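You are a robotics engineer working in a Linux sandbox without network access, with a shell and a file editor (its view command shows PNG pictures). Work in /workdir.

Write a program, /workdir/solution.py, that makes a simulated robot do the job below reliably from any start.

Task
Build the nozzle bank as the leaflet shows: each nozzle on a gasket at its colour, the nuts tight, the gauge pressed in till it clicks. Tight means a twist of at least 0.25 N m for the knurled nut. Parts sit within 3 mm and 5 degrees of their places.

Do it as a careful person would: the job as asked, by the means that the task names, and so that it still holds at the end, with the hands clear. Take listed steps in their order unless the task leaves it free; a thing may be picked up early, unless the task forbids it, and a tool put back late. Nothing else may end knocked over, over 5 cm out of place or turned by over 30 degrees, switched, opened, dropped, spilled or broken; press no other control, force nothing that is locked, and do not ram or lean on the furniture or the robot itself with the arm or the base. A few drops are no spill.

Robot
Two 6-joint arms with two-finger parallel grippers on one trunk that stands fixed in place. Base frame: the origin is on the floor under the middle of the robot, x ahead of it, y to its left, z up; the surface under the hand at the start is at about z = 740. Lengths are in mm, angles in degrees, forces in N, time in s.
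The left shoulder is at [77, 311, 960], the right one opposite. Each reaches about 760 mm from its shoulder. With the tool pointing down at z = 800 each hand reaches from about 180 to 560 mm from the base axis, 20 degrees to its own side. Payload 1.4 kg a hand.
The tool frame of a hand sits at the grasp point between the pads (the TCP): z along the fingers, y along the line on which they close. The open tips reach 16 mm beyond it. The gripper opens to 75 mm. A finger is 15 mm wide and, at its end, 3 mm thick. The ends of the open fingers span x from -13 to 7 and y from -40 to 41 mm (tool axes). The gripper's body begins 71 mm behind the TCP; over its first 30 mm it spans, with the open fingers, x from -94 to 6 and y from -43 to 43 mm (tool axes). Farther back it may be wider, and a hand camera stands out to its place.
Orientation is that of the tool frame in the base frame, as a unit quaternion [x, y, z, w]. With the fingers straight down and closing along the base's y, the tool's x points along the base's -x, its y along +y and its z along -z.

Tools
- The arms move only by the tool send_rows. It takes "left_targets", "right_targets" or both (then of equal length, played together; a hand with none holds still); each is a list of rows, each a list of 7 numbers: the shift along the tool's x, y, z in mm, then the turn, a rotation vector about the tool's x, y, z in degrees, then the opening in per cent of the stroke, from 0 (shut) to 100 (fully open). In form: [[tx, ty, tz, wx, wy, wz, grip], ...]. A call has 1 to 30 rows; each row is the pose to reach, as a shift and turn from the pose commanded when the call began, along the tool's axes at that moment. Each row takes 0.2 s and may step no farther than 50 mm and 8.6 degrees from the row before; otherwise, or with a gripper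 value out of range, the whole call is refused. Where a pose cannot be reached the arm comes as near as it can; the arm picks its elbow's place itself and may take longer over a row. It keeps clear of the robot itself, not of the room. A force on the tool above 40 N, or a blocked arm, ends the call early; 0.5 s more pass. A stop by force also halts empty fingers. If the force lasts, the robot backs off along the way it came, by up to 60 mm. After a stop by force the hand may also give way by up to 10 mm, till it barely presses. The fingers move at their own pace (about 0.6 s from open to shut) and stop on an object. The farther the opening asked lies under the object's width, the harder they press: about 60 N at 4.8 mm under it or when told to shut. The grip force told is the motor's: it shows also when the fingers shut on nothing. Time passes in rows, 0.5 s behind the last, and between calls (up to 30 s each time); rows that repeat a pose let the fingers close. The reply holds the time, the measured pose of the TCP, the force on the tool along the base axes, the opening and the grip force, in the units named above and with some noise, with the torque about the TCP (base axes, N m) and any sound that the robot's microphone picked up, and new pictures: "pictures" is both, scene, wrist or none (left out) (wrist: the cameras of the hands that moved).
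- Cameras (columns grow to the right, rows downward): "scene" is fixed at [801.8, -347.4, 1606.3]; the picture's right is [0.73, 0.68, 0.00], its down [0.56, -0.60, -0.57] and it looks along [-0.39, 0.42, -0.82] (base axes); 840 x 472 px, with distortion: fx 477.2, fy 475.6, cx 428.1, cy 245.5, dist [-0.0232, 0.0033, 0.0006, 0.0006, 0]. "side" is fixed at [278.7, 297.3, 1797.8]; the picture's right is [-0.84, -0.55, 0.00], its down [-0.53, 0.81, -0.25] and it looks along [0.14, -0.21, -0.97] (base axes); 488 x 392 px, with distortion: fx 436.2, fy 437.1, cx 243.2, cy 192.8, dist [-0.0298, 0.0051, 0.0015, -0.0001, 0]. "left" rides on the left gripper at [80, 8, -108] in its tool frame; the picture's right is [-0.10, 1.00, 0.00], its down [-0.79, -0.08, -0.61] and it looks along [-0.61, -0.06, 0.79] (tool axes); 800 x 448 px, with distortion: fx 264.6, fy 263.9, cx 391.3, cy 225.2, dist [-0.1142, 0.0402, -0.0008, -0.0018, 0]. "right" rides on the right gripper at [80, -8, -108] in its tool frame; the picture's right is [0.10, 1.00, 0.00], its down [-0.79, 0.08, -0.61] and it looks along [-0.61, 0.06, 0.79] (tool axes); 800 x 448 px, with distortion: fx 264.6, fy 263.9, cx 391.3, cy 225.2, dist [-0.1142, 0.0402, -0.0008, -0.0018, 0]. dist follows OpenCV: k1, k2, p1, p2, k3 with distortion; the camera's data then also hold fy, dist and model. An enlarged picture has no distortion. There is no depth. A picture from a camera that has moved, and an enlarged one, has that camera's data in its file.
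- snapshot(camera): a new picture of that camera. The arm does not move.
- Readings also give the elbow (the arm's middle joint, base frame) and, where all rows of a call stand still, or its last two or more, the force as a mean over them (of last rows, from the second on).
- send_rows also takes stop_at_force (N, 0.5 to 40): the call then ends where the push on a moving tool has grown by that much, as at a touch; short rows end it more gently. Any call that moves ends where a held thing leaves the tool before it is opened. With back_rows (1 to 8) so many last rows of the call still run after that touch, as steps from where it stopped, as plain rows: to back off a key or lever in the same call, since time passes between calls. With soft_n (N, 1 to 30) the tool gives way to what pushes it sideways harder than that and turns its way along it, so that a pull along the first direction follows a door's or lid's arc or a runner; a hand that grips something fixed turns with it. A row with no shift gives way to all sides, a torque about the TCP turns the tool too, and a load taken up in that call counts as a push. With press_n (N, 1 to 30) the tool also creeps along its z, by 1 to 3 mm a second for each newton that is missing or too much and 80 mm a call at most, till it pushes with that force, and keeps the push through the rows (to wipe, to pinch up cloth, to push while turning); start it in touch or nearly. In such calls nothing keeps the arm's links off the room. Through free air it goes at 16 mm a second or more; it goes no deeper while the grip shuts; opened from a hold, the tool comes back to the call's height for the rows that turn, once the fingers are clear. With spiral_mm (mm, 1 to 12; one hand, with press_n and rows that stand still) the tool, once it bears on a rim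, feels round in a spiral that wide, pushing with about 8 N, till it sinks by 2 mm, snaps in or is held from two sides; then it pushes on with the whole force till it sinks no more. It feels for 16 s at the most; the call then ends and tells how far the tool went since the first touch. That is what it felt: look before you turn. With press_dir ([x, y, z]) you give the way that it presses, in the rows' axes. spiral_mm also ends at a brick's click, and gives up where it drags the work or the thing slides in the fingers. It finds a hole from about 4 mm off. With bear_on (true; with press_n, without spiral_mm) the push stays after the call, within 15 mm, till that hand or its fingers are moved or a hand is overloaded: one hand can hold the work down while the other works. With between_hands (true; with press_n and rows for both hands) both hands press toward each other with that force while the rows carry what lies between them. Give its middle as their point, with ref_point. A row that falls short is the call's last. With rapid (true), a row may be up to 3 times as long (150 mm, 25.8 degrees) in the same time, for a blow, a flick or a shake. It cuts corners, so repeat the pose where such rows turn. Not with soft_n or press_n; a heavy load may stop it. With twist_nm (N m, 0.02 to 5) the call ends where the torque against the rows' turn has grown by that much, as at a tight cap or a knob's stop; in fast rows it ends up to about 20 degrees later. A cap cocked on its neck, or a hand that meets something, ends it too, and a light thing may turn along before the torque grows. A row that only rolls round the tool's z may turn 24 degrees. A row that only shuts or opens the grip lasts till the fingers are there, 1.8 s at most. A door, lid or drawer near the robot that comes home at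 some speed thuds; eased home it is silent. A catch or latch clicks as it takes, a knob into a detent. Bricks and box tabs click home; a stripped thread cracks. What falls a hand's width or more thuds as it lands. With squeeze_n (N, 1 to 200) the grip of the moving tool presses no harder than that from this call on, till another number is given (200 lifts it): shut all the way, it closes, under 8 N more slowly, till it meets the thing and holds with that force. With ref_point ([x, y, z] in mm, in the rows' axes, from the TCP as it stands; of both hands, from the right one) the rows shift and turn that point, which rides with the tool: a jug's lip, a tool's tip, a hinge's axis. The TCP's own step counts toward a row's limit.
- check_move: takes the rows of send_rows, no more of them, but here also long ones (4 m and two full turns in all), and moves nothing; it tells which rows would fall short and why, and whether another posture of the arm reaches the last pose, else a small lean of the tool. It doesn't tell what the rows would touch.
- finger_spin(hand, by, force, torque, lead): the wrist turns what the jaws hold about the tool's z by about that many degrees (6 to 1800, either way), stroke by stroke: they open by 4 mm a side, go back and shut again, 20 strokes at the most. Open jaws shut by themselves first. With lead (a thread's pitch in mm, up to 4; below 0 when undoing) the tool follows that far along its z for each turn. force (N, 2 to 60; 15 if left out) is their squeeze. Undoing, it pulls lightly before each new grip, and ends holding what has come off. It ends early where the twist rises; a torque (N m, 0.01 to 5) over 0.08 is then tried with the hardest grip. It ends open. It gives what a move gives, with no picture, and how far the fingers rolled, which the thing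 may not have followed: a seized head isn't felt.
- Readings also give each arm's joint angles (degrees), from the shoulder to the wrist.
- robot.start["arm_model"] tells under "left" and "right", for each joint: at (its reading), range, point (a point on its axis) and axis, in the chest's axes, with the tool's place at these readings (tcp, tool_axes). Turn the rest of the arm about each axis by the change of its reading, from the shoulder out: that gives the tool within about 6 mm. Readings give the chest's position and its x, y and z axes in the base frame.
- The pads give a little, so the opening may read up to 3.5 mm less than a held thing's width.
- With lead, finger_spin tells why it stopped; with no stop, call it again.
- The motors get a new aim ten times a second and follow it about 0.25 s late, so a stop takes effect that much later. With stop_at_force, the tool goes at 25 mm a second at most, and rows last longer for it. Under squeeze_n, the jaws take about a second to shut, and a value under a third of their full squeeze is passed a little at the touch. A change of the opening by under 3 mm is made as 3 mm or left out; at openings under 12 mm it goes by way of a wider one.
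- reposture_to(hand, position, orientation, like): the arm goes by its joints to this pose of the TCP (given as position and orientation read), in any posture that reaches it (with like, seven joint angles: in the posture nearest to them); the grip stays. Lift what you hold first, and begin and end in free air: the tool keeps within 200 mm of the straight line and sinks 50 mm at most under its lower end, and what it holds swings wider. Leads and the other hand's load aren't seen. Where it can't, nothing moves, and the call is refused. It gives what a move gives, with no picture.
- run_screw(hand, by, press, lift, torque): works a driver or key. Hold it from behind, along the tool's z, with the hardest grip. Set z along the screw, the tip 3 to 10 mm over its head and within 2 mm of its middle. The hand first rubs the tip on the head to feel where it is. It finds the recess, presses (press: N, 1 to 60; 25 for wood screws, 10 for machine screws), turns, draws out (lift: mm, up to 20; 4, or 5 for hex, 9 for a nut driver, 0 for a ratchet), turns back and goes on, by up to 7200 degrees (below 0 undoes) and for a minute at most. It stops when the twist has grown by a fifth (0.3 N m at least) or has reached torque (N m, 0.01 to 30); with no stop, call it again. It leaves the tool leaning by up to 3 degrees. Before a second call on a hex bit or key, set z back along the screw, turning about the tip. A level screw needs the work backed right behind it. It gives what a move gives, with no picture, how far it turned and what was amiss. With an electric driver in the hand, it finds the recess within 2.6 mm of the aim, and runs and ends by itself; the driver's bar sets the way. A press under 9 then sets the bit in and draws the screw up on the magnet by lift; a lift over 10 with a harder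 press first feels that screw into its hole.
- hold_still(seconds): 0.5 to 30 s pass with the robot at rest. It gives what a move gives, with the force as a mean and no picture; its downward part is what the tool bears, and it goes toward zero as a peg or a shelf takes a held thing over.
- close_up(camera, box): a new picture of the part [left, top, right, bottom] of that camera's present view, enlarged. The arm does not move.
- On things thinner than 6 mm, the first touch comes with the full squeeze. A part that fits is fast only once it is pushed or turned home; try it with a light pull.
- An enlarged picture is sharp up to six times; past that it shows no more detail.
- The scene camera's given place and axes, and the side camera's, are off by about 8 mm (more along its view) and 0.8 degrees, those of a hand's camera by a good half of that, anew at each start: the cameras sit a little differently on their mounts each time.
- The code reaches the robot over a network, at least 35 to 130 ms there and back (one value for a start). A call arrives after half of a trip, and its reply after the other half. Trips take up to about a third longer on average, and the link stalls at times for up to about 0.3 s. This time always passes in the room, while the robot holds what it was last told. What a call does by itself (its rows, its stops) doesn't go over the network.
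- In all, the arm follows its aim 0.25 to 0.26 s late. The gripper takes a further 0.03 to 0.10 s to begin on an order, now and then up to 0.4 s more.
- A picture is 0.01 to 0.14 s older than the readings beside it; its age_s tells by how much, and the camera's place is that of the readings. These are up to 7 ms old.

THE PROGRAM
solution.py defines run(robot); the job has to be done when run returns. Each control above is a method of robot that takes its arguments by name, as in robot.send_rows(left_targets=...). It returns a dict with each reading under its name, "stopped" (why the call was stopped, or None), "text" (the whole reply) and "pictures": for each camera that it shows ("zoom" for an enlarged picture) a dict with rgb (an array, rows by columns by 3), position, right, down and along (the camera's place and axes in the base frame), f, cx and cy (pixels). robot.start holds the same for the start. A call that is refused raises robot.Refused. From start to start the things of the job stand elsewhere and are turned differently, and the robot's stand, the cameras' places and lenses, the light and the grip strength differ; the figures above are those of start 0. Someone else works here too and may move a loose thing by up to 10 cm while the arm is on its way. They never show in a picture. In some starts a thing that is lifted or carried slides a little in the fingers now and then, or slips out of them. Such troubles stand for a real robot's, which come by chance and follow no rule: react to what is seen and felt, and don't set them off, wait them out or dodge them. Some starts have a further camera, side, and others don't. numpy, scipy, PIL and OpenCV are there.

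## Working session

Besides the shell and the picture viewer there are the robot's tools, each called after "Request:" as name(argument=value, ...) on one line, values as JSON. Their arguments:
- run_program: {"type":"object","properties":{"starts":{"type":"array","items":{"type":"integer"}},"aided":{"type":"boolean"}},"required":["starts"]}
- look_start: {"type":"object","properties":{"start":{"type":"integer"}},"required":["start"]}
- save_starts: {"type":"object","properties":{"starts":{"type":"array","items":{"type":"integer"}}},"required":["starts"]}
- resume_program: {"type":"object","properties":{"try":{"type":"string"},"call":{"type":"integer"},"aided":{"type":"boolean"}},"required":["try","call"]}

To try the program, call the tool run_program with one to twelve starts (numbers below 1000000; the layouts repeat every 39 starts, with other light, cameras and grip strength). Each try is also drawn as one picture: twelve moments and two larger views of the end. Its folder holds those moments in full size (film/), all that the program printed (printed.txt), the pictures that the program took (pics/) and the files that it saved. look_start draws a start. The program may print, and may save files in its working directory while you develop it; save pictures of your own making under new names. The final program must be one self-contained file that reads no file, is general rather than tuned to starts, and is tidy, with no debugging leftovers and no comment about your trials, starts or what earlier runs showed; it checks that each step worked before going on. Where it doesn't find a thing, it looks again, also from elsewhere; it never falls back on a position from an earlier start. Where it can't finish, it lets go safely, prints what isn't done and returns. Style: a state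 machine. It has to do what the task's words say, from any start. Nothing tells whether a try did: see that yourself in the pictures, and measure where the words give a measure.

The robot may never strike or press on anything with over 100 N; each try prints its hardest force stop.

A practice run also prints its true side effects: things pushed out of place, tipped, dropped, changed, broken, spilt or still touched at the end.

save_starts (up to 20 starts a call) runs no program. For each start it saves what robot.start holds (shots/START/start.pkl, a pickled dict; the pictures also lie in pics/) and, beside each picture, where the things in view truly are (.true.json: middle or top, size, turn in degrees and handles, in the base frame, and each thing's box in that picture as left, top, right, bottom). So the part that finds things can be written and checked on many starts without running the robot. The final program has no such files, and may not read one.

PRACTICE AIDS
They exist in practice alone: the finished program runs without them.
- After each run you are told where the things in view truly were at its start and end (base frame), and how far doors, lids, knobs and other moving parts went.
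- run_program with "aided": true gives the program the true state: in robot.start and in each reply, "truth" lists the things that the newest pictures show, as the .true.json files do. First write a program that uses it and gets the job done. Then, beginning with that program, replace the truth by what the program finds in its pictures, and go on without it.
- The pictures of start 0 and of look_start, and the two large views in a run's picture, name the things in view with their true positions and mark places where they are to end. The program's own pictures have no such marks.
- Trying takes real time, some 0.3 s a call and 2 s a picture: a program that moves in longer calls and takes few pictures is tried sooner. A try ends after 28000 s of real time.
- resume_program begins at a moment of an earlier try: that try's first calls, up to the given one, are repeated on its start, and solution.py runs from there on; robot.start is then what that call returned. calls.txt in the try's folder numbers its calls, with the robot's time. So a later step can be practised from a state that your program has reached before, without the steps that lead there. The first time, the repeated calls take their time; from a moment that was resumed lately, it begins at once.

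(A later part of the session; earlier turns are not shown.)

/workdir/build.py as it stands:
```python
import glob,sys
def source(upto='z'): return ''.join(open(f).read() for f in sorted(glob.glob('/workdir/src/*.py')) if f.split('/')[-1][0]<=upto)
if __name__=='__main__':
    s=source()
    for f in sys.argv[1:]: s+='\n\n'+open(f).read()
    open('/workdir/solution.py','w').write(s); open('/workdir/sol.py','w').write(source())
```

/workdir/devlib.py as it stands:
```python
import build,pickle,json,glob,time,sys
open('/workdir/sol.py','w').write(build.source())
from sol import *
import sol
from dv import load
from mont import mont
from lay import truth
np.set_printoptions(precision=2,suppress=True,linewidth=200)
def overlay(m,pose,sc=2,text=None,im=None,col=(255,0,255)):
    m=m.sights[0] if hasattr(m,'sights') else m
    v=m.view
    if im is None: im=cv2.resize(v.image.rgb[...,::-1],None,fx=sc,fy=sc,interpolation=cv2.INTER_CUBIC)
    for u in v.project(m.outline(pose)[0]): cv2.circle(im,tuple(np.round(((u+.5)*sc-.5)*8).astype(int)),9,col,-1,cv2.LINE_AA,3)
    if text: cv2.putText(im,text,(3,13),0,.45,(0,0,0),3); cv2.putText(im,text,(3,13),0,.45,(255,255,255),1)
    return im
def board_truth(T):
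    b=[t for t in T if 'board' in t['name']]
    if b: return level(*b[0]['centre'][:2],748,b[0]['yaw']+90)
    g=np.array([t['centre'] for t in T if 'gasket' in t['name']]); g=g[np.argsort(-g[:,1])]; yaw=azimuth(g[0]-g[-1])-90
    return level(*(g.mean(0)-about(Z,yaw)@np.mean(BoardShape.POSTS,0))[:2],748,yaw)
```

```bash
cd /workdir && cat src/h_skills.py
```

```text
# ---------------------------------------------------------------------------- skills

# Where a hand looks from, for the left arm: x, y, z, yaw, tilt and opening.
SURVEY = [(330, 330, 950, -5, 0, 75), (280, 250, 915, -20, -20, 50), (400, 440, 900, 5, 5, 30),
          (520, 380, 920, -10, 22, 70), (470, 260, 900, -40, 25, 60), (330, 90, 890, -50, -10, 40),
          (420, 60, 900, -20, 20, 75), (330, -40, 890, -20, 12, 55), (310, 200, 890, 35, -8, 35)]
SURVEY_SHIFTS = [(0, 0, 0, 0, 0, 0), (-15, 45, 0, 25, -8, 0), (15, -25, 5, -25, 4, 0)]
PARK = (270, 400, 980, 20, 0)
NUT_PITCH, NUT_DOWN = 2.0, 41.5      # the thread's lead, and the height of a nut that is screwed down
SNUG, TIGHT = 0.21, 0.50             # torque readings, which include some 0.1 N m of the wrist's friction
CORNERS = grid([-1, 1], [-1, 1], [-1, 1])


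class Hand:
    """What one arm can do at the bench."""

    def __init__(self, arm, world):
        self.arm, self.world, self.parked = arm, world, False

    def go(self, tool):
        links, reached = self.arm.solve(tool)
        if not reached:
            raise Setback(f"the {self.arm.name} arm does not reach that far")
        self.parked = False
        self.world.travel(self.arm, links)

    def post(self, x, y, z, yaw, tilt):
        return Pose([x, self.arm.side * y, z], tool_axes(self.arm.side * yaw, tilt))

    def park(self):
        if not self.parked:
            self.go(self.post(*PARK))
            self.parked = True

    # Looking.

    def survey(self, round_number):
        """Views of this arm's side of the bench; the first ones also calibrate the arm."""
        shots = []
        for *place, opening in np.add(SURVEY, SURVEY_SHIFTS[round_number % len(SURVEY_SHIFTS)]):
            tool = self.post(*place)
            if self.arm.solve(tool)[1] and self.world.clearance(tool, 75) > 12:
                self.arm.grip = opening / 0.75
                self.go(tool)
                shots.append(self.arm.shoot())
        if len(self.arm.sightings) < 5:
            self.calibrate(shots)
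        return [self.arm.view_of(shot) for shot in shots]

    def calibrate(self, shots):
        arm, board = self.arm, self.world.board.pose
        arm.find_mount(shots)
        for shot in shots:
            view, count = arm.view_of(shot), len(arm.sightings)
            spread = np.array([15, 15, 10, 3, 3, 4]) * (1 if count == 0 else 0.4 if count < 3 else 0.2)
            matcher = Matcher([Sight(view, STOCKED_BOARD, [(BEAM, Pose())])], view.camera.p)
            fit = matcher.find([board], spread, 500 if count else 2500, 3)
            if fit.score > 0.55 and fit.shown > (0.15 if count else 0.5):
                arm.calibrate(shot, board @ fit.pose.inverse() @ view.camera, fit.information)
        if len(arm.sightings) < 5:
            raise Lost(f"the {arm.name} camera has not found the board")

    def covers(self, thing):
        held = self.arm.held
        return self.world.covers([thing]) + ([(held.shape, self.arm.tool @ held.in_hand)] if held else [])

    def find_block(self, views, spread=2.5):
        block = self.world.block
        matcher = Matcher([Sight(view, BLOCK, self.covers(block)) for view in views])
        lean = 0.25 if block.pose.tilt < 1.5 else 2
        fit = matcher.find([block.pose], [spread, spread, 1.5, lean, lean, 0.4 * spread], int(160 * spread))
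        if fit.score < FOUND - 0.07:
            raise Lost("the block is not where it was")
        self.world.place_block(fit.pose)

    def find_loose(self, part):
        """Looks at a loose part once more."""
        matcher = Matcher([Sight(self.arm.look().crop(part.middle, 50), part.shape, self.covers(part))])
        lean = 1.5 if self.world.at_rest(part.shape, part.pose) else 6
        spin = 6 * (20 < part.pose.tilt < 160)
        fit = matcher.find([part.pose], [4, 4, 0.25 * lean + 0.5, lean, lean, spin])
        if fit.score < FOUND - 0.1:
            self.world.doubts.append(part.middle)
            raise Lost(f"the {part.name} is not where it was")
        rest = self.world.at_rest(part.shape, fit.pose)
        part.pose = matcher.refine(rest, rest, np.array([3, 3, 0.1, 0.1, 0.1, spin])).pose if rest else fit.pose

    def find_in_hand(self, view):
        """Finds where the held thing sits in the fingers now, and tells whether it did."""
        thing = self.arm.held
        sight = Sight(view.within(self.arm.tool), thing.shape)
        pivot = thing.in_hand(thing.grip.point)
        guesses = [thing.in_hand.moved(np.r_[0, 0, 0, roll * Y], pivot) for roll in (0, -18, 18)]
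        fit = Matcher([sight], pivot, 0.25).find(guesses, [3, 0.5, 3, 2, 7, 2], 600, 3)
        if fit.score > FOUND - 0.07:
            thing.in_hand = fit.pose
        return fit.score > FOUND - 0.07

    def look_closely(self, *places):
        """A view and an enlarged one of some places on or over the block."""
        wide = self.arm.look()
        return wide, self.arm.zoom(np.vstack([place + 25 * CORNERS for place in places]))

    def inspect(self, port, suspects):
        """Notes which of the suspects, the lowest first, sit on a port as they should.

        What lies under a part that is fast cannot have moved; what lies over a gap has to come off.
        """
        block = self.world.block
        for part in suspects:
            part.port, part.pose = port, part.pose if part.port else Seat(port, part.shape).pose(block)
        middle = Seat(port, NUT).pose(block, 62).p
        wide, close = self.look_closely(middle)
        self.find_block([wide, close.crop(middle, 60)])
        for part in reversed(suspects):
            covered = part.shape is GASKET and any(other.pose is not None for other in suspects[1:])
            if not covered and not self.sits(part, close) and not suspects[-1].fast:
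                part.pose, part.port = self.find_cocked(part, close), None
        for lower, upper in zip(suspects, suspects[1:]):
            upper.port = lower.port and upper.port

    def sits(self, part, view):
        """Whether the view shows a part on its port, level and at the right height."""
        block, seat = self.world.block, Seat(part.port, part.shape)
        matcher = Matcher([Sight(view.crop(part.middle, 42, 4), part.shape, self.covers(part))])
        guess = seat.pose(block, 44.5 if part.shape is NUT else None)
        fit = matcher.find([guess], [0.25, 0.25, 3, 1.5, 1.5, 0])
        off = seat.pose(block).inverse() @ fit.pose
        low, high = {GASKET: (-1.75, 6), NUT: (-9, 5), GAUGE: (-4, 6)}.get(part.shape, (-3, 4.5))
        if part.shape is GASKET:
            low -= max(self.creaminess(part, guess, view), -0.4) / 0.6
        if fit.score < FOUND - 0.04 or norm(off.p[:2]) > 2.2 or off.tilt > 6 or not low < off.p[2] < high:
            return False
        height = seat.height
        if part.shape is NUT:
            height = np.clip(height + off.p[2], NUT_DOWN, height)
            part.fast &= height < NUT_DOWN + 4.7
        part.pose = seat.pose(block, height)
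        return True

    def find_cocked(self, part, view):
        """The pose of a part that hangs askew on its port, if it does."""
        block, seat = self.world.block, Seat(part.port, part.shape)
        view = view.crop(seat.pose(block, seat.entry)(part.shape.middle), 50)
        guesses = [seat.pose(block, height) @ Pose(R=turn(tilt * heading(towards)))
                   for height in np.arange(seat.entry, seat.height, -12) - 3
                   for tilt, towards in [(0, 0), *product([20], range(0, 360, 60))]]
        fit = Matcher([Sight(view, part.shape, self.covers(part))]).find(guesses, [2, 2, 2.5, 7, 7, 0], 400, 4)
        off = seat.pose(block).inverse() @ fit.pose
        bare_boss = part.shape is GASKET and (off.tilt < 8 or self.creaminess(part, fit.pose, view) < 0)
        return fit.pose if fit.score > FOUND and norm(off.p[:2]) < 10 and off.p[2] > 1.5 and not bare_boss else None

    def creaminess(self, gasket, pose, view):
        """Above zero where a gasket's top would be, if that is lighter and warmer than the metal beside its port."""
        block, covers = self.world.block.pose, self.covers(gasket)
        beside = grid(PORT_X[gasket.port] + np.array([-27, -24, 24, 27]), np.arange(-14, 26, 4), [BLOCK_TOP + 0.5])
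        top, metal = (view.colour_at(points, covers) for points in (pose(rings((3.5, 10), (3.5, 11.5))), block(beside)))
        return 0.0 if top is None or metal is None else top[2] - metal[2] + 15 * (top[0] / metal[0] - 1.04)

    # Taking and letting go.

    def tool_for(self, pose, like):
        """The tool pose, close to another, that has the held thing stand at a pose."""
        in_hand = self.arm.held.in_hand
        axes = swing(like.R @ in_hand.axis, pose.axis) @ like.R
        return Pose(pose.p - axes @ in_hand.p, axes)

    def holding(self):
        held = self.arm.held
        return bool(held) and self.arm.grip == 0 and -4 < self.arm.opening - held.grip.width < 3.5

    def check_hold(self):
        if not self.holding():
            raise Lost(f"the {self.arm.held.name} is not in the fingers")

    def reach_round(self, thing, tool):
        """Brings the open fingers round a thing, after a last look at it."""
        arm, grip, planned = self.arm, thing.grip, thing.pose
        way_in = tool.shifted(-np.outer([0, 0.3, 0.6, 1], LOOK_BACK * tool.axis))
        roomy = self.world.clearance(way_in, grip.opening + 12, thing, give=grip.give).min() > 3
        arm.grip = (grip.opening + 12 * (roomy and abs(tool.R[2, 1]) < 0.15)) / 0.75
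        self.go(way_in[-1])
        if thing.shape is BLOCK or thing.port:
            self.find_block([arm.look()])
        else:
            self.find_loose(thing)
        if norm(thing.pose(grip.point) - planned(grip.point)) > 12 or angle(planned.axis, thing.pose.axis) > 14:
            raise Setback(f"the {thing.name} stands a little differently")
        axes = swing(planned.axis, thing.pose.axis) @ tool.R
        tool = aim = Pose(thing.pose(grip.point) - axes @ grip.pad, axes)
        for leeway in (0, 1, 2):
            arm.settle(tool.shifted(-grip.above * tool.axis), -12 * tool.axis, 1.1, grip.pad)
            arm.slide(aim, 4)
            miss = tool(grip.pad) - arm.tool(grip.pad)
            if (abs(miss @ axes) - leeway < [3, 3.5, 3]).all():
                return tool
            aim = aim.shifted(np.clip(0.6 * miss, -3, 3))
        raise Lost(f"the fingers do not get round the {thing.name}")

    def take(self, thing, tool):
        arm, grip = self.arm, thing.grip
        self.reach_round(thing, tool)
        arm.set_opening(0, squeeze_n=grip.squeeze)
        in_hand = arm.tool.inverse() @ thing.pose
        thing.in_hand = in_hand.shifted(-in_hand(grip.point)[1] * Y)
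        arm.held, thing.port = thing, None
        self.check_hold()

    def pick(self, part, tool):
        """Takes a part up, at first with a light pull. A gauge that stays in its port is pressed home."""
        arm, port = self.arm, part.port
        on_block = self.world.room(part.pose.p[None], [self.world.block]) < 8
        self.take(part, tool)
        start, way_out = arm.tool, self.world.way_out(part)
        arm.slide(start.shifted(LIGHT_PULL * Z), 5)
        self.check_hold()
        if on_block and arm.tool.p[2] < start.p[2] + 6:
            arm.slide(start, 5)
            if port:
                self.press()
            self.let_go()
            part.port, part.fast = port, bool(port)
            raise Lost(f"the {part.name} does not come up")
        if way_out > LIGHT_PULL:
            arm.slide(start.shifted(way_out * Z), 5)

    def let_go(self):
        arm, thing = self.arm, self.arm.held
        pose = arm.tool @ thing.in_hand
        if thing.shape is BLOCK:
            self.world.place_block(self.world.grounded(BLOCK, level(*pose.p, pose.yaw)))
        else:
            thing.pose = pose if self.holding() else None
        thing.in_hand, arm.held, arm.load = None, None, 0.0
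        arm.set_opening(thing.grip.opening)

    def step_back(self):
        tool = self.arm.tool
        self.arm.follow(self.arm.straight(tool.shifted(-LOOK_BACK * tool.axis), 6, roughly=True))

    def set_down(self, tool):
        """Stands or lays the held part on the bench, with the tool about at that pose."""
        arm, part = self.arm, self.arm.held
        self.go(tool.shifted(22 * Z))
        self.check_hold()
        self.find_in_hand(arm.look().crop((arm.tool @ part.in_hand)(part.shape.middle), 45))
        pose = tool @ part.in_hand
        if pose.tilt < 25:
            upright = self.tool_for(Pose(pose.p), tool)
            tool = upright if arm.solve(upright)[1] and self.world.clearance(upright, arm.opening) > 0 else tool
            pose = tool @ part.in_hand
        arm.slide(tool.shifted(self.world.grounded(part.shape, pose).p - pose.p - 3 * Z), 3, hold=2)
        self.let_go()
        self.step_back()
        tilt = min(part.shape.rests, key=lambda rest: abs(rest - part.pose.tilt))
        part.pose = self.world.rest(part.shape, part.middle, tilt, azimuth(part.pose.axis))
        self.find_loose(part)

    # Work on the block.

    def insert(self, seat, like):
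        """Lowers the held part over its guide, if need be at spots all round; tells whether it is caught."""
        arm, part, block = self.arm, self.arm.held, self.world.block
        self.go(self.tool_for(seat.pose(block, seat.entry + 16), like))
        self.check_hold()
        held, place = (arm.tool @ part.in_hand)(part.shape.middle), seat.pose(block).p
        wide, close = self.look_closely(held, place)
        if not self.find_in_hand(close.crop(held, 40, 4)):
            raise Setback(f"the {part.name} does not sit in the fingers as it should")
        self.find_block([wide, close.crop(place, 60)])
        over, home = (self.tool_for(seat.pose(block, height), like)
                      for height in (seat.entry + 4, seat.height + 0.6 * part.grip.give - 1))
        for offset in (0, *seat.play * heading([0, 180, 60, 240, 120, 300])):
            arm.settle(over.shifted(offset), 12 * Z, 0.65, part.in_hand.p)
            arm.slide(home.shifted(offset), 3)
            if self.height_on_block() <= seat.caught:
                return True
        arm.slide(over.shifted(12 * Z), 5)
        return False

    def height_on_block(self):
        return (self.world.block.pose.inverse() @ self.arm.tool @ self.arm.held.in_hand).p[2]

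    def seat_part(self, seat, like):
        arm, part = self.arm, self.arm.held
        arm.heard = ""
        if not any(self.insert(seat, like) for _ in range(2)):
            raise Setback(f"the {part.name} does not go on")
        part.fast = part.shape is GAUGE and self.press()
        self.let_go()
        self.step_back()
        self.check_port(seat.port, part)

    def check_port(self, port, newcomer=None):
        suspects = [part for part in self.world.parts if part.port == port or part is newcomer]
        self.inspect(port, suspects)
        for part in suspects:
            if not part.port:
                raise (Lost if part.pose is None else Setback)(f"the {part.name} does not sit on its place")

    def press(self):
        """Pushes the held gauge down, harder and harder, and tells whether it clicked."""
        arm, force = self.arm, 0
        with suppress(Setback):
            goal = arm.straight(arm.tool.shifted(-3 * Z), 5)[-1]
            while force < 32 and not self.clicked():
                arm.follow([goal] * 5, -np.linspace(force, force + 8, 6)[1:, None] * Z)
                force += 8
            arm.follow([arm.links] * 6, -np.linspace(force, 0, 7)[1:, None] * Z)
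        return self.clicked()

    def clicked(self):
        return "snap" in self.arm.heard or "click" in self.arm.heard

    def swung(self, tool, nut, first, last):
        """Link angles that take the tool round the nut, from one clockwise turn to another."""
        turns = np.linspace(first, last, int(abs(last - first) / 6.6) + 2)[1:]
        path, reached = self.arm.solve(tool.moved(np.outer(turns, np.r_[0, 0, 0, -Z]), nut.pose.p))
        if not reached.all():
            raise Setback(f"the {self.arm.name} arm has no room to turn the nut")
        return path

    def stroke(self, nut, ends, squeeze, limit):
        """Turns the nut to one angle after another; tells how far, and whether the twist passed the limit."""
        arm = self.arm
        arm.set_opening(0, squeeze_n=squeeze)
        if abs(arm.opening - GRIPS[NUT].width) > 3:
            raise Setback("the fingers have missed the nut")
        start, turned = arm.tool, 0.0
        for end in ends:
            arm.follow(self.swung(start, nut, turned, end), -3 * Z)
            turned, resists = end, arm.reply[f"{arm.name}_moment"][2] > limit
            if resists:
                break
        arm.set_opening(GRIPS[NUT].opening)
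        return turned, resists

    def tighten(self, nut, tool, span):
        """Runs a nut down stroke by stroke, then twists it tight in small steps with the hardest grip."""
        arm, block, seat = self.arm, self.world.block, Seat(nut.port, NUT)
        tool, snug = self.reach_round(nut, tool), False
        for count in range(int(1500 / span) + 6):
            if snug:
                (turned, nut.fast), snug = self.stroke(nut, np.arange(3, 22, 1.5), 200, TIGHT), False
            else:
                turned, snug = self.stroke(nut, np.linspace(20, span, int(span / 55) + 2), 32, SNUG)
                snug |= count * span > 1250
            if nut.fast:
                break
            sunk = min(turned * NUT_PITCH / 360, (nut.pose.p - seat.pose(block, NUT_DOWN).p)[2])
            nut.pose, tool = nut.pose.shifted(-sunk * Z), tool.shifted(-sunk * Z)
            back = self.swung(tool.shifted(6 * Z), nut, turned, 0)
            arm.follow([*back, *arm.straight(tool, 3.5, back[-1])], learn=True)
        self.step_back()
        self.check_port(nut.port)
        if not nut.fast:
            raise Setback("the nut has not come tight")

    # The block.

    def slide_block(self, tool):
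        """Draws the held block over the bench, easing its weight and leaning against its friction."""
        arm = self.arm
        tool = Pose(np.r_[tool.p[:2], arm.tool.p[2]], tool.R)
        start, way = self.world.block.pose, unit(tool.p - arm.tool.p)
        for force in (8, 11, 13):
            path = np.vstack([[arm.links] * 4, arm.straight(tool, 5)])
            shares = np.minimum(np.arange(1, len(path) + 1) / 4, 1) if force == 8 else np.ones(len(path))
            arm.follow(path, np.outer(shares, 6 * Z + force * way), hold=3)
            self.check_hold()
            if (tool.p - arm.tool.p) @ way < 6:
                break
        self.leave_block()
        if norm(self.world.block.pose.p - start.p) < 6:
            raise Setback("the block does not slide")

    def lift_block(self, height):
        """Takes up the block's weight and raises it, at first only a little, to see that it comes."""
        arm, start = self.arm, self.arm.tool
        goal, arm.load = start.shifted((height - self.world.block.pose.p[2]) * Z), BLOCK_WEIGHT
        path = np.vstack([[arm.links] * 6, arm.straight(start.shifted(28 * Z), 4)])
        arm.follow(path, (np.arange(1, len(path) + 1) / 6 - 1).clip(None, 0)[:, None] * arm.load * Z)
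        if arm.tool.p[2] < start.p[2] + 4:
            raise Setback("the block is too heavy at this reach")
        arm.follow(arm.straight(goal, 4, path[-1]))
        self.check_hold()
        self.find_in_hand(arm.look())
        arm.load += np.clip(0.2 * (goal.p - arm.tool.p)[2], 0, 4)

    def carry_block(self, station, like, height):
        arm = self.arm
        sag = height - (arm.tool @ arm.held.in_hand)(BLOCK.hull)[:, 2].min()
        raised = arm.straight(arm.tool.shifted(np.clip(sag - 4, 0, 28) * Z), 30, roughly=True)[-1]
        arm.follow([*[raised] * 4, *arm.straight(self.tool_for(station.shifted((height - TABLE_Z) * Z), like), 10, raised)])
        self.check_hold()
        self.find_in_hand(arm.look())
        upright = self.tool_for(station, like)
        links, reached = arm.solve(upright)
        self.lower_block(upright if reached and arm.clears_itself(links, arm.opening) else like)

    def lower_block(self, tool):
        """Lowers the block, and hands its weight over to the bench before letting go."""
        arm = self.arm
        path = arm.straight(tool.shifted(-3 * Z), 4)
        shares = np.r_[np.zeros(len(path)), np.linspace(0, 1, 8)]
        arm.follow([*path, *[path[-1]] * 8], -shares[:, None] * arm.load * Z)
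        self.leave_block()

    def leave_block(self):
        self.let_go()
        self.step_back()
        self.find_block([self.arm.look()], 12)

    def put_down_here(self):
        """Lowers whatever is held straight down, till it rests on something, and lets go."""
        arm, thing = self.arm, self.arm.held
        tool = arm.tool.shifted(-self.world.way_down(thing, arm.tool @ thing.in_hand) * Z)
        if thing.shape is BLOCK:
            return self.lower_block(tool)
        arm.slide(tool, 4)
        self.let_go()
        self.step_back()
```

```bash
cd /workdir && cat src/i_job.py dev_rec.py dev_job.py
```

```text
# ---------------------------------------------------------------------------- the job

MOST_SETBACKS, MOST_IN_A_ROW, MOST_ROUNDS = 40, 7, 30


class Job:
    """The state machine. Each state is a method that returns the next one, or None at the end."""

    def __init__(self, robot):
        self.robot, self.arms = robot, [Arm(robot, name) for name in ("left", "right")]
        self.world = self.planner = self.hand = self.part = self.seat = self.transfer = self.station = None
        self.hands, self.candidates, self.setbacks, self.rounds = [], [], Counter(), Counter()
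        self.surveys = self.recoveries = 0
        self.lost = False

    def run(self):
        state = self.find_bench
        while state:
            try:
                state = state()
            except (Setback, self.robot.Refused) as setback:
                print(f"Setback: {setback}")
                state = self.after(setback, state)
        undone = self.undone()
        print("Not done: " + "; ".join(undone) if undone else "The nozzle bank is built.")

    def after(self, setback, state):
        """The state that follows a setback. Setbacks are counted by what was still undone."""
        stage = len(self.undone())
        self.setbacks[stage] += 1
        self.lost |= isinstance(setback, Lost) or self.setbacks[stage] % 3 == 0
        if state == self.fetch_block and self.hand.holding():
            self.planner.shoulder_limit -= 0.8
        if self.setbacks[stage] > MOST_IN_A_ROW + 3:
            return None
        return self.recover if self.world else self.find_bench

    def out_of_tries(self):
        return self.setbacks[len(self.undone())] >= MOST_IN_A_ROW or sum(self.setbacks.values()) >= MOST_SETBACKS

    def steps(self):
        """The leaflet's steps that are still to do, in its order: what to do, with which parts, where."""
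        world = self.world
        ports = sorted(PORT_X, key=lambda port: -world.block.pose([PORT_X[port], 0, 0])[1])
        wanted = [(world.gaskets, port) for port in ports]
        wanted += [([nozzle for nozzle in world.nozzles if nozzle.shape is NOZZLES[port]], port) for port in ports]
        wanted += [(world.nuts, port) for port in ports]
        steps = [("put on", parts, port) for parts, port in wanted if not any(p.port == port for p in parts)]
        steps += [("tighten", world.nuts, port) for port in ports if not any(n.port == port and n.fast for n in world.nuts)]
        return steps + [("press in", [world.gauge], "gauge")] * (not world.gauge.fast)

    def undone(self):
        if not self.world or self.world.block.pose is None:
            return ["find the block, and all that follows"]
        return [f"{action} the {parts[0].name} at the {port} port" for action, parts, port in self.steps()]

    def use(self, arm):
        """The hand of that arm, with the other one out of its way."""
        for hand in self.hands:
            if hand.arm is not arm:
                self.hand = hand
                hand.park()
        self.hand = self.hands[self.arms.index(arm)]
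        return self.hand

    def plan_any(self, parts, seat, avoid=()):
        """Plans the next move of the first of these parts that can be moved."""
        for self.part in parts:
            self.transfer = self.planner.next_transfer(self.part, seat, avoid)
            if self.transfer:
                return True
        return False

    def look_round(self):
        """Views of the whole bench, from other places than last time."""
        self.surveys += 1
        return [view for arm in self.arms for view in self.use(arm).survey(self.surveys - 1)]

    def take_block(self):
        self.world.block.grip = BOSS_GRIPS[self.transfer.port]
        self.use(self.transfer.arm).take(self.world.block, self.transfer.take)
        return self.hand

    # States.

    def find_bench(self):
        cameras = [name for name in ("scene", "side") if name in self.robot.start["pictures"]]
        camera = cameras[sum(self.setbacks.values()) % len(cameras)]
        reply = self.robot.snapshot(camera=camera) if self.setbacks else self.robot.start
        fit = find_board(View.of(reply["pictures"][camera]))
        if fit.score < FOUND:
            raise Lost(f"the {camera} camera does not show the board")
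        self.set_up(level(*fit.pose.p[:2], BOARD_Z, fit.pose.yaw))
        return self.survey

    def set_up(self, board):
        self.world = World(board)
        self.planner = Planner(self.world, self.arms)
        self.hands = [Hand(arm, self.world) for arm in self.arms]

    def survey(self):
        """Looks over the whole bench for the block and the loose parts."""
        world = self.world
        search = Search(world, self.look_round())
        search.beam()
        fit = search.block()
        if fit.score < FOUND - 0.07:
            raise Lost("the block is nowhere to be seen")
        world.place_block(fit.pose)
        loose = [part for part in world.parts if not part.port]
        for part in loose:
            part.pose = None
        search.parts(loose)
        if any(part.pose is None for part in loose):
            search.views += self.look_round()
            search.parts(loose)
        self.lost = False
        return self.inspect if self.surveys > 1 and self.planner.block_is_handy() else self.choose

    def inspect(self):
        """Looks at every port that has loose parts on it, or that a missing part may have landed on."""
        world = self.world
        for port in (*PORT_X, "gauge"):
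            seated = [part for part in world.parts if part.port == port]
            due = [parts for _, parts, place in self.steps() if place == port][:1]
            strays = [part for parts in due for part in parts if part.pose is None][:1]
            view = (seated or strays) and not any(part.fast for part in seated) and self.planner.lookout(port)
            if view:
                hand = self.use(view[0])
                hand.arm.grip = GRIPS[NUT].opening / 0.75
                hand.go(view[1])
                hand.inspect(port, [part for part in world.parts if part in seated + strays])
                if any(part.pose is None for part in seated):
                    raise Lost(f"a part has left the {port} port")
        return self.choose

    def choose(self):
        """Picks the next step in the leaflet's order."""
        steps = self.steps()
        self.rounds[len(steps)] += 1
        if not steps or self.rounds[len(steps)] > MOST_ROUNDS:
            return self.finish
        if not self.planner.block_is_handy():
            return self.plan_block
        action, self.candidates, port = steps[0]
        self.seat = Seat(port, self.candidates[0].shape)
        if action == "tighten":
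            self.part = next(nut for nut in self.candidates if nut.port == port)
            return self.tighten
        return self.plan_part

    def plan_block(self):
        """Finds how to bring the block into easy reach: carried, or at first slid nearer."""
        for moves, state in ((self.planner.carries, self.fetch_block), (self.planner.slides, self.slide_block)):
            for self.transfer, self.station, blockers in moves():
                if self.transfer and not blockers:
                    return state
                if self.transfer and self.plan_any(blockers[:1], None, [Thing("station", BLOCK, self.station)]):
                    return self.pick
        raise Lost("there is no way to fetch the block")

    def slide_block(self):
        self.take_block().slide_block(self.transfer.put)
        return self.choose

    def fetch_block(self):
        hand, height = self.take_block(), self.planner.carry_height(self.station)
        hand.lift_block(height)
        hand.carry_block(self.station, self.transfer.put, height)
        return self.choose

    def plan_part(self):
        """Finds how to bring a part to its seat. Whatever lies on that seat comes first."""
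        place, loose = self.seat.pose(self.world.block).p, self.world.loose()
        on_seat = [part for part in loose if norm((part.middle - place)[:2]) < 34]
        free = [part for part in self.candidates if part in loose or part.port == self.seat.port]
        if not free:
            raise Lost(f"no {self.candidates[0].name} has been found")
        free.sort(key=lambda part: (part not in on_seat, -part.middle[1]))
        if self.plan_any([part for part in on_seat if part not in free], None) or self.plan_any(free, self.seat):
            return self.pick
        self.world.doubts += [part.middle for part in free]
        raise Lost(f"there is no way to take the {free[0].name}")

    def pick(self):
        self.use(self.transfer.arm).pick(self.part, self.transfer.take)
        return self.fit if self.transfer.seat else self.set_down

    def set_down(self):
        self.hand.set_down(self.transfer.put)
        return self.choose

    def fit(self):
        self.hand.seat_part(self.seat, self.transfer.put)
        return self.choose

    def tighten(self):
        stroke = self.planner.spin(self.part)
        if not stroke:
            raise Lost("there is no room to turn the nut")
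        self.use(stroke[0]).tighten(self.part, *stroke[1:])
        return self.choose

    def recover(self):
        """Frees the hand that was at work. What it holds is put away, or failing that put down."""
        hand, arm = self.hand, self.hand.arm
        self.recoveries += 1
        if hand.holding() and self.recoveries < 4:
            tool = self.recoveries == 1 and arm.held.shape is not BLOCK and self.planner.put_away(arm)
            if tool:
                arm.back_off(self.world.way_out(arm.held))
                hand.set_down(tool)
            else:
                self.lost |= arm.held.shape is not BLOCK
                hand.put_down_here()
        else:
            if arm.held:
                self.lost = True
                hand.let_go()
            elif arm.grip == 0:
                arm.set_opening(arm.opening + 13)
        arm.back_off(30 if arm.tool.p[2] < 850 else 2)
        self.recoveries = 0
        return self.finish if self.out_of_tries() else self.survey if self.lost else self.choose

    def finish(self):
        for self.hand in self.hands:
            self.hand.park()


def run(robot):
    Job(robot).run()
# ---- development recorder
import pickle, time
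np.set_printoptions(precision=1,suppress=True,linewidth=220)
class Recorder:
    def __init__(s,robot):
        s._f=open('log.tmp','wb'); s._n=0; s._r=robot; s.start=robot.start; s.Refused=robot.Refused; s.log=[]; s.truth=robot.start.get('truth'); s._add('start',{},robot.start)
    def _add(s,name,kw,r):
        d={a:b for a,b in r.items() if a!='pictures'}
        d['pictures']={c:{a:(cv2.imencode('.png',b[...,::-1])[1] if a=='rgb' else b) for a,b in p.items()} for c,p in r.get('pictures',{}).items()}
        d['call']=name; d['kw']=kw; s._flush(); s.log.append(d)
        if r.get('truth'): s.truth=r['truth']
    def __getattr__(s,name):
        def call(**kw):
            try: r=getattr(s._r,name)(**kw)
            except s.Refused as e: s.log.append(dict(call=name,kw=kw,refused=str(e))); raise
            s._add(name,kw,r); s.ms=(getattr(s,'ms',[]) if 'ms' in vars(s) else [])[-6:]+[max((r.get(a+'_moment',[0]*3)[2] for a in ('left','right')),key=abs)]; s.peak=s.ms[:-2]; return r
        return call
    def _flush(s):
        while s._n<len(s.log): pickle.dump(s.log[s._n],s._f); s.log[s._n]=None; s._n+=1
    def save(s):
        import os
        s._flush(); s._f.close(); f=open('log.tmp','rb'); pickle.dump([pickle.load(f) for _ in range(s._n)],open('log.pkl','wb')); os.remove('log.tmp')
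# ---- development hooks
import traceback
def _wrap(cls,name,after=None,before=None):
    f=getattr(cls,name)
    def g(s,*a,**k):
        if before: before(s,*a,**k)
        r=f(s,*a,**k)
        if after: after(s,r,*a,**k)
        return r
    g.__name__=name; setattr(cls,name,g)
R_=[None]; NOTES=[]
def note(*a):
    t=' '.join(str(x) for x in a); NOTES.append(f"{len(R_[0].log)-1+K0[0]} {t}"); open('notes.txt','a').write(NOTES[-1]+'\n')
def keep(**k): R_[0].log.append(dict(call='keep',**k)) if 0 else R_[0].log[-1].setdefault('keep',[]).append(k)
NAMES={BLOCK:'block',NUT:'nut',GASKET:'gasket',GAUGE:'gauge',BEAM:'beam',STOCKED_BOARD:'board',**{v:k for k,v in NOZZLES.items()}}
def _cov(cs): return [(NAMES.get(sh) or 2*sh.half,p.p,p.R) for sh,p in cs]
def _view(v):
    d=dict(focal=v.focal,centre=v.centre,dist=v.distortion,cam=(v.camera.p,v.camera.R),covers=_cov(v.covers),rgb=cv2.imencode('.png',v.image.rgb)[1] if v.image.size[0]!=800 else None,size=v.image.size)
    if hasattr(v,'whole'): d['whole']=_view(v.whole)
    return d
def _find(s,r,guesses,spread,*a,**k):
    n=NAMES.get(s.sights[0].shape)
    if QUIET[0] or r.pose is None: return
    note('  fit',n,f'{r.score:.2f} {r.shown:.2f}',r.pose.minus(guesses[0]))
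    keep(shape=n,pose=(r.pose.p,r.pose.R),guess=(guesses[0].p,guesses[0].R),score=r.score,spread=spread,sights=[(_view(x.view),_cov(x.covers)) for x in s.sights])
QUIET=[0]
_wrap(Matcher,'find',_find)
def _q(v):
    def f(*a,**k): QUIET[0]=v
    return f
_wrap(Search,'parts',_q(0),_q(1)); _wrap(Hand,'calibrate',_q(0),_q(1))
_wrap(Arm,'settle',lambda s,r,g,*a,**k: note('  settle',g.minus(s.tool),'corr %.0f'%norm((s.chain.jacobian(s.q)[1]@(s.trim-s._t0))[:3])),lambda s,*a,**k: setattr(s,'_t0',s.trim.copy()))
_wrap(Arm,'set_opening',lambda s,r,o,**k: note('  shut',s.opening,s.reply[s.name+'_finger_force']) if o==0 else 0)
_wrap(Hand,'stroke',lambda s,r,nut,ends,sq,lim: note('  stroke',sq,round(r[0],1),r[1],R_[0].peak,s.arm.tool(GRIPS[NUT].pad)-nut.pose(GRIPS[NUT].point)))
_wrap(Hand,'sits',lambda s,r,p,v: note('  sits',p.name,p.port,r,p.fast))
_wrap(Hand,'press',lambda s,r: note('  press',r,s.height_on_block()))
_wrap(Hand,'lift_block',lambda s,r,h: note('  lifted',h,(s.arm.tool@s.arm.held.in_hand).p,round((s.arm.tool@s.arm.held.in_hand).tilt,1),s.arm.q,s.arm.load))
_wrap(Hand,'insert',lambda s,r,seat,like: note('  insert',seat.port,r,(seat.pose(s.world.block).inverse()@s.arm.tool@s.arm.held.in_hand).p))
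_wrap(Hand,'height_on_block',lambda s,r: note('  height',round(r,1)))
_wrap(Hand,'reach_round',lambda s,r,t,tool: note('  round',s.arm.name,t.name,round(180-tool.tilt),s.arm.tool.inverse()(t.pose(t.grip.point))-t.grip.pad))
for _n in ('survey','inspect','slide_block','fetch_block','pick','set_down','fit','tighten','recover','finish'):
    _wrap(Job,_n,None,lambda s,_n=_n: note(_n.upper(),getattr(getattr(s,'part',0),'name','') if _n!='survey' else ''))
_wrap(Job,'survey',lambda s,r: note('  missing',[p.name for p in s.world.parts if p.pose is None],[len(a.sightings) for a in s.arms]))
_wrap(Hand,'leave_block',lambda s,r: note('  left block',s.world.block.pose.p,round(s.world.block.pose.yaw)))
_wrap(Job,'take_block',lambda s,r: note('  to',s.station.p,round(s.station.yaw)))
MOST_IN_A_ROW,MOST_SETBACKS=4,9
ARMF=('mount','errors','sightings','friction','trim','play','grip','load','q','aim','opening')
def _pk(v): return ('P',np.array(v.p),np.array(v.R)) if isinstance(v,Pose) else v
def _un(v): return Pose(v[1],v[2]) if isinstance(v,tuple) and len(v)==3 and isinstance(v[0],str) else v
def _things(w): return [w.board,w.block,w.fixtures[0],w.fixtures[-1],*w.parts]
def _save(job):
    st=dict(start={k:ST0[0][k] for k in ('arm_model','chest position')},arms=[{f:_pk(getattr(a,f)) for f in ARMF} for a in job.arms],
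            things=[{k:_pk(v) for k,v in vars(t).items() if k not in ('shape','grip')} for t in _things(job.world)],parked=[h.parked for h in job.hands])
    pickle.dump(st,open(f'state_{len(R_[0].log)-1+K0[0]}.pkl','wb'))
_wrap(Job,'choose',None,_save)
ST0=[None]; K0=[0]
def _resume(robot):
    st=pickle.loads(RESUME[1]); K0[0]=RESUME[0]; robot.start={**robot.start,**st['start']}; ST0[0]=robot.start
    job=Job(robot)
    for a,d in zip(job.arms,st['arms']):
        for f,v in d.items(): setattr(a,f,_un(v))
    def begin():
        job.set_up(_un(st['things'][0]['pose']))
        for t,d in zip(_things(job.world),st['things']):
            for f,v in d.items(): setattr(t,f,_un(v))
        for h,p in zip(job.hands,st['parked']): h.parked=p
        job.hand=job.hands[0]; job.surveys=1
        return job.choose
    job.find_bench=begin
    return job
_print=print
def print(*a): note('!!',*a); _print(len(R_[0].log)-1+K0[0],*a)
def run(robot):
    robot=R_[0]=Recorder(robot)
    ST0[0]=robot.start
    try: (_resume(robot) if 'RESUME' in globals() else Job(robot)).run()
    except Exception: _print(traceback.format_exc()[-1200:])
    finally: robot.save(); open('notes.txt','w').write('\n'.join(NOTES))
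```

```bash
cd /workdir && cp -r src src_bak8 && cat t9.py t21.py t55.py t56.py t57.py st.py stop14.txt ed.py n.sh
```

```text
from devlib import *
class R: pass
def world(s):
    T=truth(s); r=R(); r.start=pickle.load(open(f'shots/{s}/start.pkl','rb')); W=World(board_truth(T)); A=[Arm(r,h) for h in ('left','right')]
    rng=np.random.default_rng(s)
    for t in T:
        n=t['name']; c=np.array(t['centre'],float)
        if 'block' in n: W.block.pose=level(*c[:2],748,t['yaw'])@Pose([-11,0,0]); continue
        p=[p for p in W.parts if p.name in n and p.pose is None and 'board' not in n]
        if not p: continue
        p=p[0]; h=19 if p.shape is GAUGE else p.shape.middle[2]
        if t['tilt']>45: p.pose=W.rest(p.shape,c,97,rng.uniform(0,360))
        elif t['tilt']>2: p.pose=W.perches(p.shape,c)[-4]
        else: p.pose=Pose(c-h*Z)
    return W,A
def desc(t): return f"{t.arm.name[0]}{180-t.take.tilt:.0f}>{180-t.put.tilt:.0f}:{t.cost:.1f}"
def stage(W,p,t):
    pose=t.put@t.take.inverse()@p.pose; tilt=min(p.shape.rests,key=lambda r:abs(r-pose.tilt)); p.pose=W.rest(p.shape,pose(p.shape.middle),tilt,azimuth(pose.axis))
if __name__=='__main__':
  for s in map(int,sys.argv[1:]):
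    W,A=world(s); P=Planner(W,A); t0=time.time(); out=[]
    for st,bl in P.stations():
        t=P.block_transfer(st)
        if t: break
    if not t: out.append('NO BLOCK'); st,bl=P.stations()[0]
    out.append(f"st {st.p[:2]} {st.yaw:.0f} h{P.carry_height(st)-740:.0f} {desc(t) if t else ''} blockers {[p.name for p in bl]}")
    for p in bl:
        t=P.next_transfer(p,None,[Thing('x',BLOCK,st)]); out.append(desc(t) if t else 'NOMOVE')
        if t: stage(W,p,t)
    W.block.pose=st
    for group in (W.gaskets,W.nozzles,W.nuts,[W.gauge]):
        out.append('|')
        ports=sorted(PORT_X,key=lambda c:-st([PORT_X[c],0,0])[1]) if len(group)>1 else ['socket']
        for port in ports:
            seat=Seat(port,group[0].shape); c=[p for p in group if not p.port and p.pose is not None and (group is not W.nozzles or port in p.name)]
            if not c: out.append('absent'); continue
            p=max(c,key=lambda p:p.middle[1]) ; o=[]
            for k in range(4):
                t=P.next_transfer(p,seat); o.append(desc(t) if t else f'FAIL{p.middle}')
                if not t or t.seat: break
                stage(W,p,t)
            out.append('+'.join(o)); p.port=port; p.pose=seat.pose(W.block)
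    print(s,' '.join(out),f'{time.time()-t0:.0f}s',flush=True)
from t9 import *
for s in map(int,sys.argv[1:]):
    W,A=world(s); j=Job.__new__(Job); j.world=W; j.arms=A; j.planner=Planner(W,A); out=[]; t0=time.time()
    for n in range(6):
        try: st=j.plan_block().__name__
        except Lost: out.append('LOST'); break
        t=j.transfer
        if st=='pick': out.append(f'move {j.part.name} {desc(t)}'); stage(W,j.part,t); continue
        q=t.arm.solve(t.take)[0]
        out.append(f"{st} {t.port} {desc(t)} tau {t.arm.chain.torques(q,15)[1]:.1f} el {q[2]:.0f} ro {q[5]:.0f} by {j.station.minus(W.block.pose)[[0,1,5]].round()}"); W.block.pose=j.station
        if st=='fetch_block': break
    print(s,' | '.join(out),f'{time.time()-t0:.0f}s',flush=True)
from st import *
from kept import *
def go(run,a,b,k0,k):
    L=load(rundir(run)+'/log.pkl'); job=state(run,k); w=job.world; old=state(run,k0).world
    V=views(job,L,a,b); del L
    s=Search(w,V); loose=[p for p in w.parts if not p.port]; was={id(p):p.pose for p in loose}
    s.earlier=[(p.shape,p.middle) for p in old.loose()]
    for p in loose: p.pose=None
    for _ in range(2):
        t0=time.time(); s.parts(loose); print(run,a,'missing',[p.name for p in loose if p.pose is None],'%.0fs'%(time.time()-t0))
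        if all(p.pose is not None for p in loose): break
    print('  ',[(p.name,*w.board.pose.inverse()(p.middle).round().astype(int).tolist(),round(p.pose.tilt)) for p in loose if p.pose is not None])
for a in sys.argv[1:]:
    r,*x=a.split(':'); go(r,*map(int,x))
from st import *
for a in sys.argv[1:]:
    run,k=a.split(':'); job=state(run,int(k)); w=job.world
    for part in w.loose():
        if part.pose.tilt<25: continue
        port=[s[2] for s in job.steps() if part in s[1]][0]; seat=Seat(port,part.shape); t0=time.time()
        t=job.planner.next_transfer(part,seat)
        print(a,part.name,part.middle,round(part.pose.tilt),t and (t.arm.name,'lean %.0f'%(180-t.take.tilt),'close %.2f'%t.take.R[2,1],'cost %.1f'%t.cost,bool(t.seat)),'%.0fs'%(time.time()-t0))
from t9 import *
for s in map(int,sys.argv[1:]):
    W,A=world(s); P=Planner(W,A); W.block.pose=P.stations()[0][0]
    for p in W.nozzles:
        if p.pose.tilt<45: continue
        c=p.middle; out=[]; seat=Seat(p.name.split()[0],p.shape)
        for tw in range(0,360,30):
            p.pose=W.rest(p.shape,c,97,tw); o=[]
            for k in range(4):
                t=P.next_transfer(p,seat); o.append(f'{t.cost:.0f}' if t else f'FAIL{[len(h) for h in P.holds(p,p.pose)]}')
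                if not t or t.seat: break
                stage(W,p,t)
            out.append('+'.join(o))
        p.pose=W.rest(p.shape,c,97,0)
        print(s,p.name,c.round(),W.board.pose.inverse()(c).round(),' '.join(out),flush=True)
from devlib import *
class FR:
    def __init__(s,st): s.start=st
    class Refused(Exception): pass
def _un(v): return Pose(v[1],v[2]) if isinstance(v,tuple) and len(v)==3 and isinstance(v[0],str) else v
def state(run,k):
    st=pickle.load(open(sorted(glob.glob(f'runs/{run}*/state_{k}.pkl'))[0],'rb'))
    s0=pickle.load(open('shots/0/start.pkl','rb')); job=Job(FR({**s0,**st['start']}))
    for a,d in zip(job.arms,st['arms']):
        for f,v in d.items(): setattr(a,f,_un(v))
    job.set_up(_un(st['things'][0]['pose'])); w=job.world
    for t,d in zip([w.board,w.block,w.fixtures[0],w.fixtures[-1],*w.parts],st['things']):
        for f,v in d.items(): setattr(t,f,_un(v))
    return job
def rundir(run): return sorted(glob.glob(f'runs/{run}*'))[0]
def views(job,L,a,b):
    out=[]
    for d in L[a:b+1]:
        if 'left_position' not in d: continue
        for arm in job.arms:
            arm.take(d)
            if arm.name in d['pictures']: arm.shot=Shot(d['pictures'][arm.name],arm.q,arm.play,arm.opening); out.append(arm.view_of(arm.shot))
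    return out
_ch=Job.choose
def _c(s):
    if len(s.steps())<=13: return None
    return _ch(s)
Job.choose=_c
def sub(f,a,b,n=1):
    s=open(f'/workdir/src/{f}.py').read(); assert s.count(a)>=1,(f,a); assert n==0 or s.count(a)==n,(f,a,s.count(a)); open(f'/workdir/src/{f}.py','w').write(s.replace(a,b))
#!/bin/bash
# n.sh RUN a b : notes between calls
awk -v a=$2 -v b=$3 '$1>=a && $1<=b' runs/$1/notes.txt | grep -v "${4:-settle}" | cut -c1-150
```

```bash
cd /workdir && python3 build.py && (timeout 550 python3 t9.py 0 1 2 3 4 5 6 7 8 9 10 11 12 13 > o1.txt 2>&1 & timeout 550 python3 t9.py 14 15 16 17 18 19 20 21 22 23 24 25 26 27 28 > o2.txt 2>&1; wait); cat o1.txt o2.txt | cut -c1-420
```

```text
0 NO BLOCK st [308. -14.] -114 h77  blockers [] | l0>0:0.5 l0>0:0.5 r0>0:0.5 r0>0:0.5 | l0>0:0.1 l0>0:0.1 l0>0:0.1 l6>6:0.7 | r18>0:0.8 r0>0:0.1 r18>18:2.5 r0>0:0.1 | l18>18:2.8 45s
1 st [300. -42.] -90 h84 l20>20:1.3 blockers [] | l0>0:0.4 l0>0:0.4 r0>0:0.4 r0>0:0.4 | l0>0:0.0 l6>6:0.9 l11>11:2.7+l31>54:7.2+l0>0:0.3 l1>1:0.1+l37>60:7.5 | r0>0:0.0 r12>6:0.8 r0>0:0.0 r18>0:0.9 | r0>0:0.5 58s
2 NO BLOCK st [308.  42.] 74 h70  blockers [] | l0>0:0.5 l0>0:0.5 r0>0:0.5 r0>0:0.5 | l0>0:0.1 l0>0:0.1 l0>0:0.1 l0>0:0.1 | r24>24:8.0 r0>0:0.4 r0>0:0.1 r6>12:0.8 | r0>0:0.5 39s
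3 NO BLOCK st [308.  98.] 90 h77  blockers [] | l0>0:0.4 l0>0:0.4 l0>0:0.4 r0>0:0.4 | l0>0:0.0 l0>0:0.0 l6>6:0.6 l0>0:0.0 | l12>12:4.6 l18>18:8.3 r0>0:0.0 r0>0:0.0 | r0>0:0.4 43s
4 NO BLOCK st [340.  14.] -98 h77  blockers [] | l0>0:0.5 l0>0:0.5 l0>0:2.0 r0>0:0.5 | l0>0:0.0 l0>0:0.2 l0>0:0.0 l11>11:1.2+l31>54:7.0+l0>0:1.3 | r18>18:3.6 r0>0:0.0 r0>0:0.0 r18>18:2.0 | l24>24:4.7 39s
5 NO BLOCK st [300. -42.] -90 h78  blockers [] | l0>0:0.4 l0>0:0.4 r0>0:0.4 r0>0:0.4 | l0>0:0.0 l0>0:0.0 l0>0:0.3 l18>18:5.3 | r0>0:0.0 r0>0:0.0 r24>24:5.7 r0>0:0.0 | r0>0:0.5 45s
6 st [308. 112.] 90 h77 l20>20:2.3 blockers ['blue nozzle'] l0>0:0.0 | l0>0:0.4 l0>0:0.4 l0>0:0.4 l0>0:0.4 | l0>0:0.0 l0>0:0.0 l0>0:0.0 l0>0:0.0 | r0>0:0.0+r24>24:4.5+l0>0:0.0 l24>24:4.9 r0>0:0.3 r0>0:0.0 | r0>0:0.4 47s
7 NO BLOCK st [292.  14.] -106 h77  blockers [] | l0>0:0.5 l0>0:0.5 r0>0:0.5 r0>0:0.5 | l0>0:0.1 l0>0:0.4 l0>0:0.1 l0>0:0.2 | r0>0:0.2 r0>0:0.1 r0>0:0.1 r0>0:0.1 | l18>18:3.1 47s
8 NO BLOCK st [300.  84.] 98 h83  blockers [] | l0>0:0.5 l0>0:0.5 r0>0:0.5 r0>0:0.5 | l0>0:0.0 l0>0:0.0 l0>0:0.0 l0>0:0.0 | l0>0:0.2 r12>12:1.8 r0>0:0.1 r0>18:0.8 | r18>0:1.2 41s
9 NO BLOCK st [300.   0.] -90 h77  blockers [] | l0>0:0.4 l0>0:0.4 l6>6:1.8 r0>0:0.4 | l0>0:0.0 l0>0:0.0 l0>0:0.0 l0>0:1.1 | r18>0:0.8 r0>0:0.7 r30>30:7.5 r0>0:0.0 | r12>12:2.5 36s
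10 NO BLOCK st [308.  98.] 90 h77  blockers [] | l0>0:0.4 l0>0:0.4 l0>0:0.4 r0>0:0.4 | l0>0:0.0 l1>1:0.1+l37>60:5.2 l6>6:0.8 l0>0:0.0 | r6>6:1.8+l0>0:0.0 r18>18:4.5 r0>0:0.1 r0>0:0.1 | r0>0:0.4 59s
11 NO BLOCK st [380.  28.] -82 h84  blockers [] | l0>0:0.5 l0>0:0.5 l0>0:0.5 r0>0:1.4 | l0>0:0.0 l0>0:0.0 l0>0:0.3 l12>12:4.6 | l0>0:0.0 r24>24:4.8 r18>18:2.3 r0>0:0.0 | l30>30:6.6 31s
14 NO BLOCK st [316.  28.] 98 h78  blockers [] | l0>0:0.5 l0>0:0.5 r0>0:0.5 r0>0:0.5 | l0>0:0.0 l0>0:0.0 l0>0:0.0 l0>0:0.0 | r12>12:2.9 r18>0:0.9 r18>18:2.5 r0>18:0.8 | r0>0:0.5 40s
15 NO BLOCK st [300.  98.] -82 h77  blockers [] | l0>0:0.5 l0>0:0.5 r0>0:0.5 r0>0:0.5 | l0>0:0.0 l37>60:4.9 l1>1:0.1+l31>54:7.5+l0>0:0.0 l0>0:0.0 | r18>18:5.8 r6>6:0.7 r12>12:1.4 r0>0:0.0 | l12>12:3.4 47s
16 st [276. -14.] -98 h70 l24>24:3.9 blockers [] | l0>0:0.5 l0>0:0.5 l0>0:0.5 r0>0:0.5 | l0>0:0.0 l0>0:0.0 l5>5:2.1+l37>60:4.9 l0>0:0.9 | r0>0:0.0 r0>0:0.0 r0>0:0.0 r6>12:0.8 | l0>0:1.2 43s
17 NO BLOCK st [300. -14.] -90 h78  blockers [] | l0>0:0.4 l0>0:0.4 r6>6:1.8 r0>0:0.4 | l0>0:0.0 l1>1:0.1+l37>60:4.9 l0>0:0.0 l0>0:2.2 | r18>0:0.7 r24>24:5.3 r0>0:0.0 r21>24:5.6 | r6>6:1.5 37s
18 NO BLOCK st [300.   0.] -90 h84  blockers [] | l0>0:0.4 l0>0:0.4 l0>0:0.4 l0>0:1.5 | l0>0:0.0 l0>0:0.0 l0>0:0.0 l0>0:1.1 | l0>0:0.0 r24>24:6.5 r0>0:0.0 r18>0:0.8 | r12>12:2.9 35s
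19 st [300.   0.] -90 h84 l20>20:1.1 blockers [] | l0>0:0.4 l0>0:0.4 l0>0:0.4 r0>0:0.4 | l0>0:0.0 l6>6:0.6 l0>0:0.0 l0>0:1.1 | r0>0:0.0 r12>12:1.8 r0>0:0.0 r0>0:0.0 | r12>12:2.5 33s
20 NO BLOCK st [308.   0.] 90 h77  blockers [] | l0>0:0.4 l0>0:0.4 l6>6:2.0 r0>0:0.4 | l0>0:0.0 l0>0:0.0 l37>60:4.9 l0>0:0.0 | r24>24:5.9 r0>0:0.0 r30>30:8.5 r6>12:0.7 | r0>0:0.4 27s
21 st [276.  42.] -98 h77 l20>20:2.0 blockers [] | l0>0:0.5 l0>0:0.5 l0>0:0.5 r0>0:0.5 | l0>0:0.0 l0>0:0.0 l0>0:0.0 l0>0:0.0 | r0>0:0.7 r0>0:0.0 r0>0:0.0 r6>12:0.8 | l0>0:0.6 32s
22 NO BLOCK st [324.  84.] -106 h77  blockers [] | l0>0:0.5 l0>0:0.5 r0>0:0.5 r0>0:0.5 | l0>0:0.1 l0>0:0.1 l0>0:0.1 l0>0:0.1 | l0>0:0.1 r0>0:0.6 r6>12:0.8 r0>0:0.4 | l18>18:2.9 38s
23 NO BLOCK st [340.  42.] 66 h84  blockers [] | l0>0:0.5 l0>0:0.5 l0>0:0.5 l0>0:0.6 | l0>0:0.1 l0>0:0.1 l0>0:0.1 l0>0:0.1 | r24>24:5.2+r0>0:0.0+l30>30:8.8 r6>12:2.0 r0>0:0.1 r0>0:1.2 | r0>0:1.3 44s
24 st [284.   0.] 82 h77 l16>16:1.9 blockers [] | l0>0:0.5 l0>0:0.5 l0>0:0.5 r0>0:0.5 | l0>0:0.0 l0>0:0.0 l0>0:0.3 l0>0:0.0 | r0>0:1.1 r0>0:0.0 r6>12:0.8 r6>12:0.8 | r0>0:0.5 33s
25 st [308.  70.] 90 h77 l28>28:5.9 blockers ['green nozzle'] l0>0:0.0 | l0>0:0.4 l0>0:0.4 l0>0:0.4 r0>0:0.4 | l0>0:0.0 l0>0:0.0 l0>0:0.0 l0>0:0.0 | r0>0:0.8+l0>0:0.0 r0>0:1.4 r0>0:0.0 r6>12:0.7 | r0>0:0.4 41s
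26 NO BLOCK st [300.   0.] -90 h78  blockers [] | l0>0:0.4 l0>0:0.4 r0>0:1.4 r0>0:0.4 | l0>0:0.0 l0>0:0.0 l0>0:0.0 l37>48:9.5+l0>0:1.1 | r36>36:14.0 r0>0:0.0 r0>0:0.0 r12>12:1.4 | r12>12:2.5 45s
```

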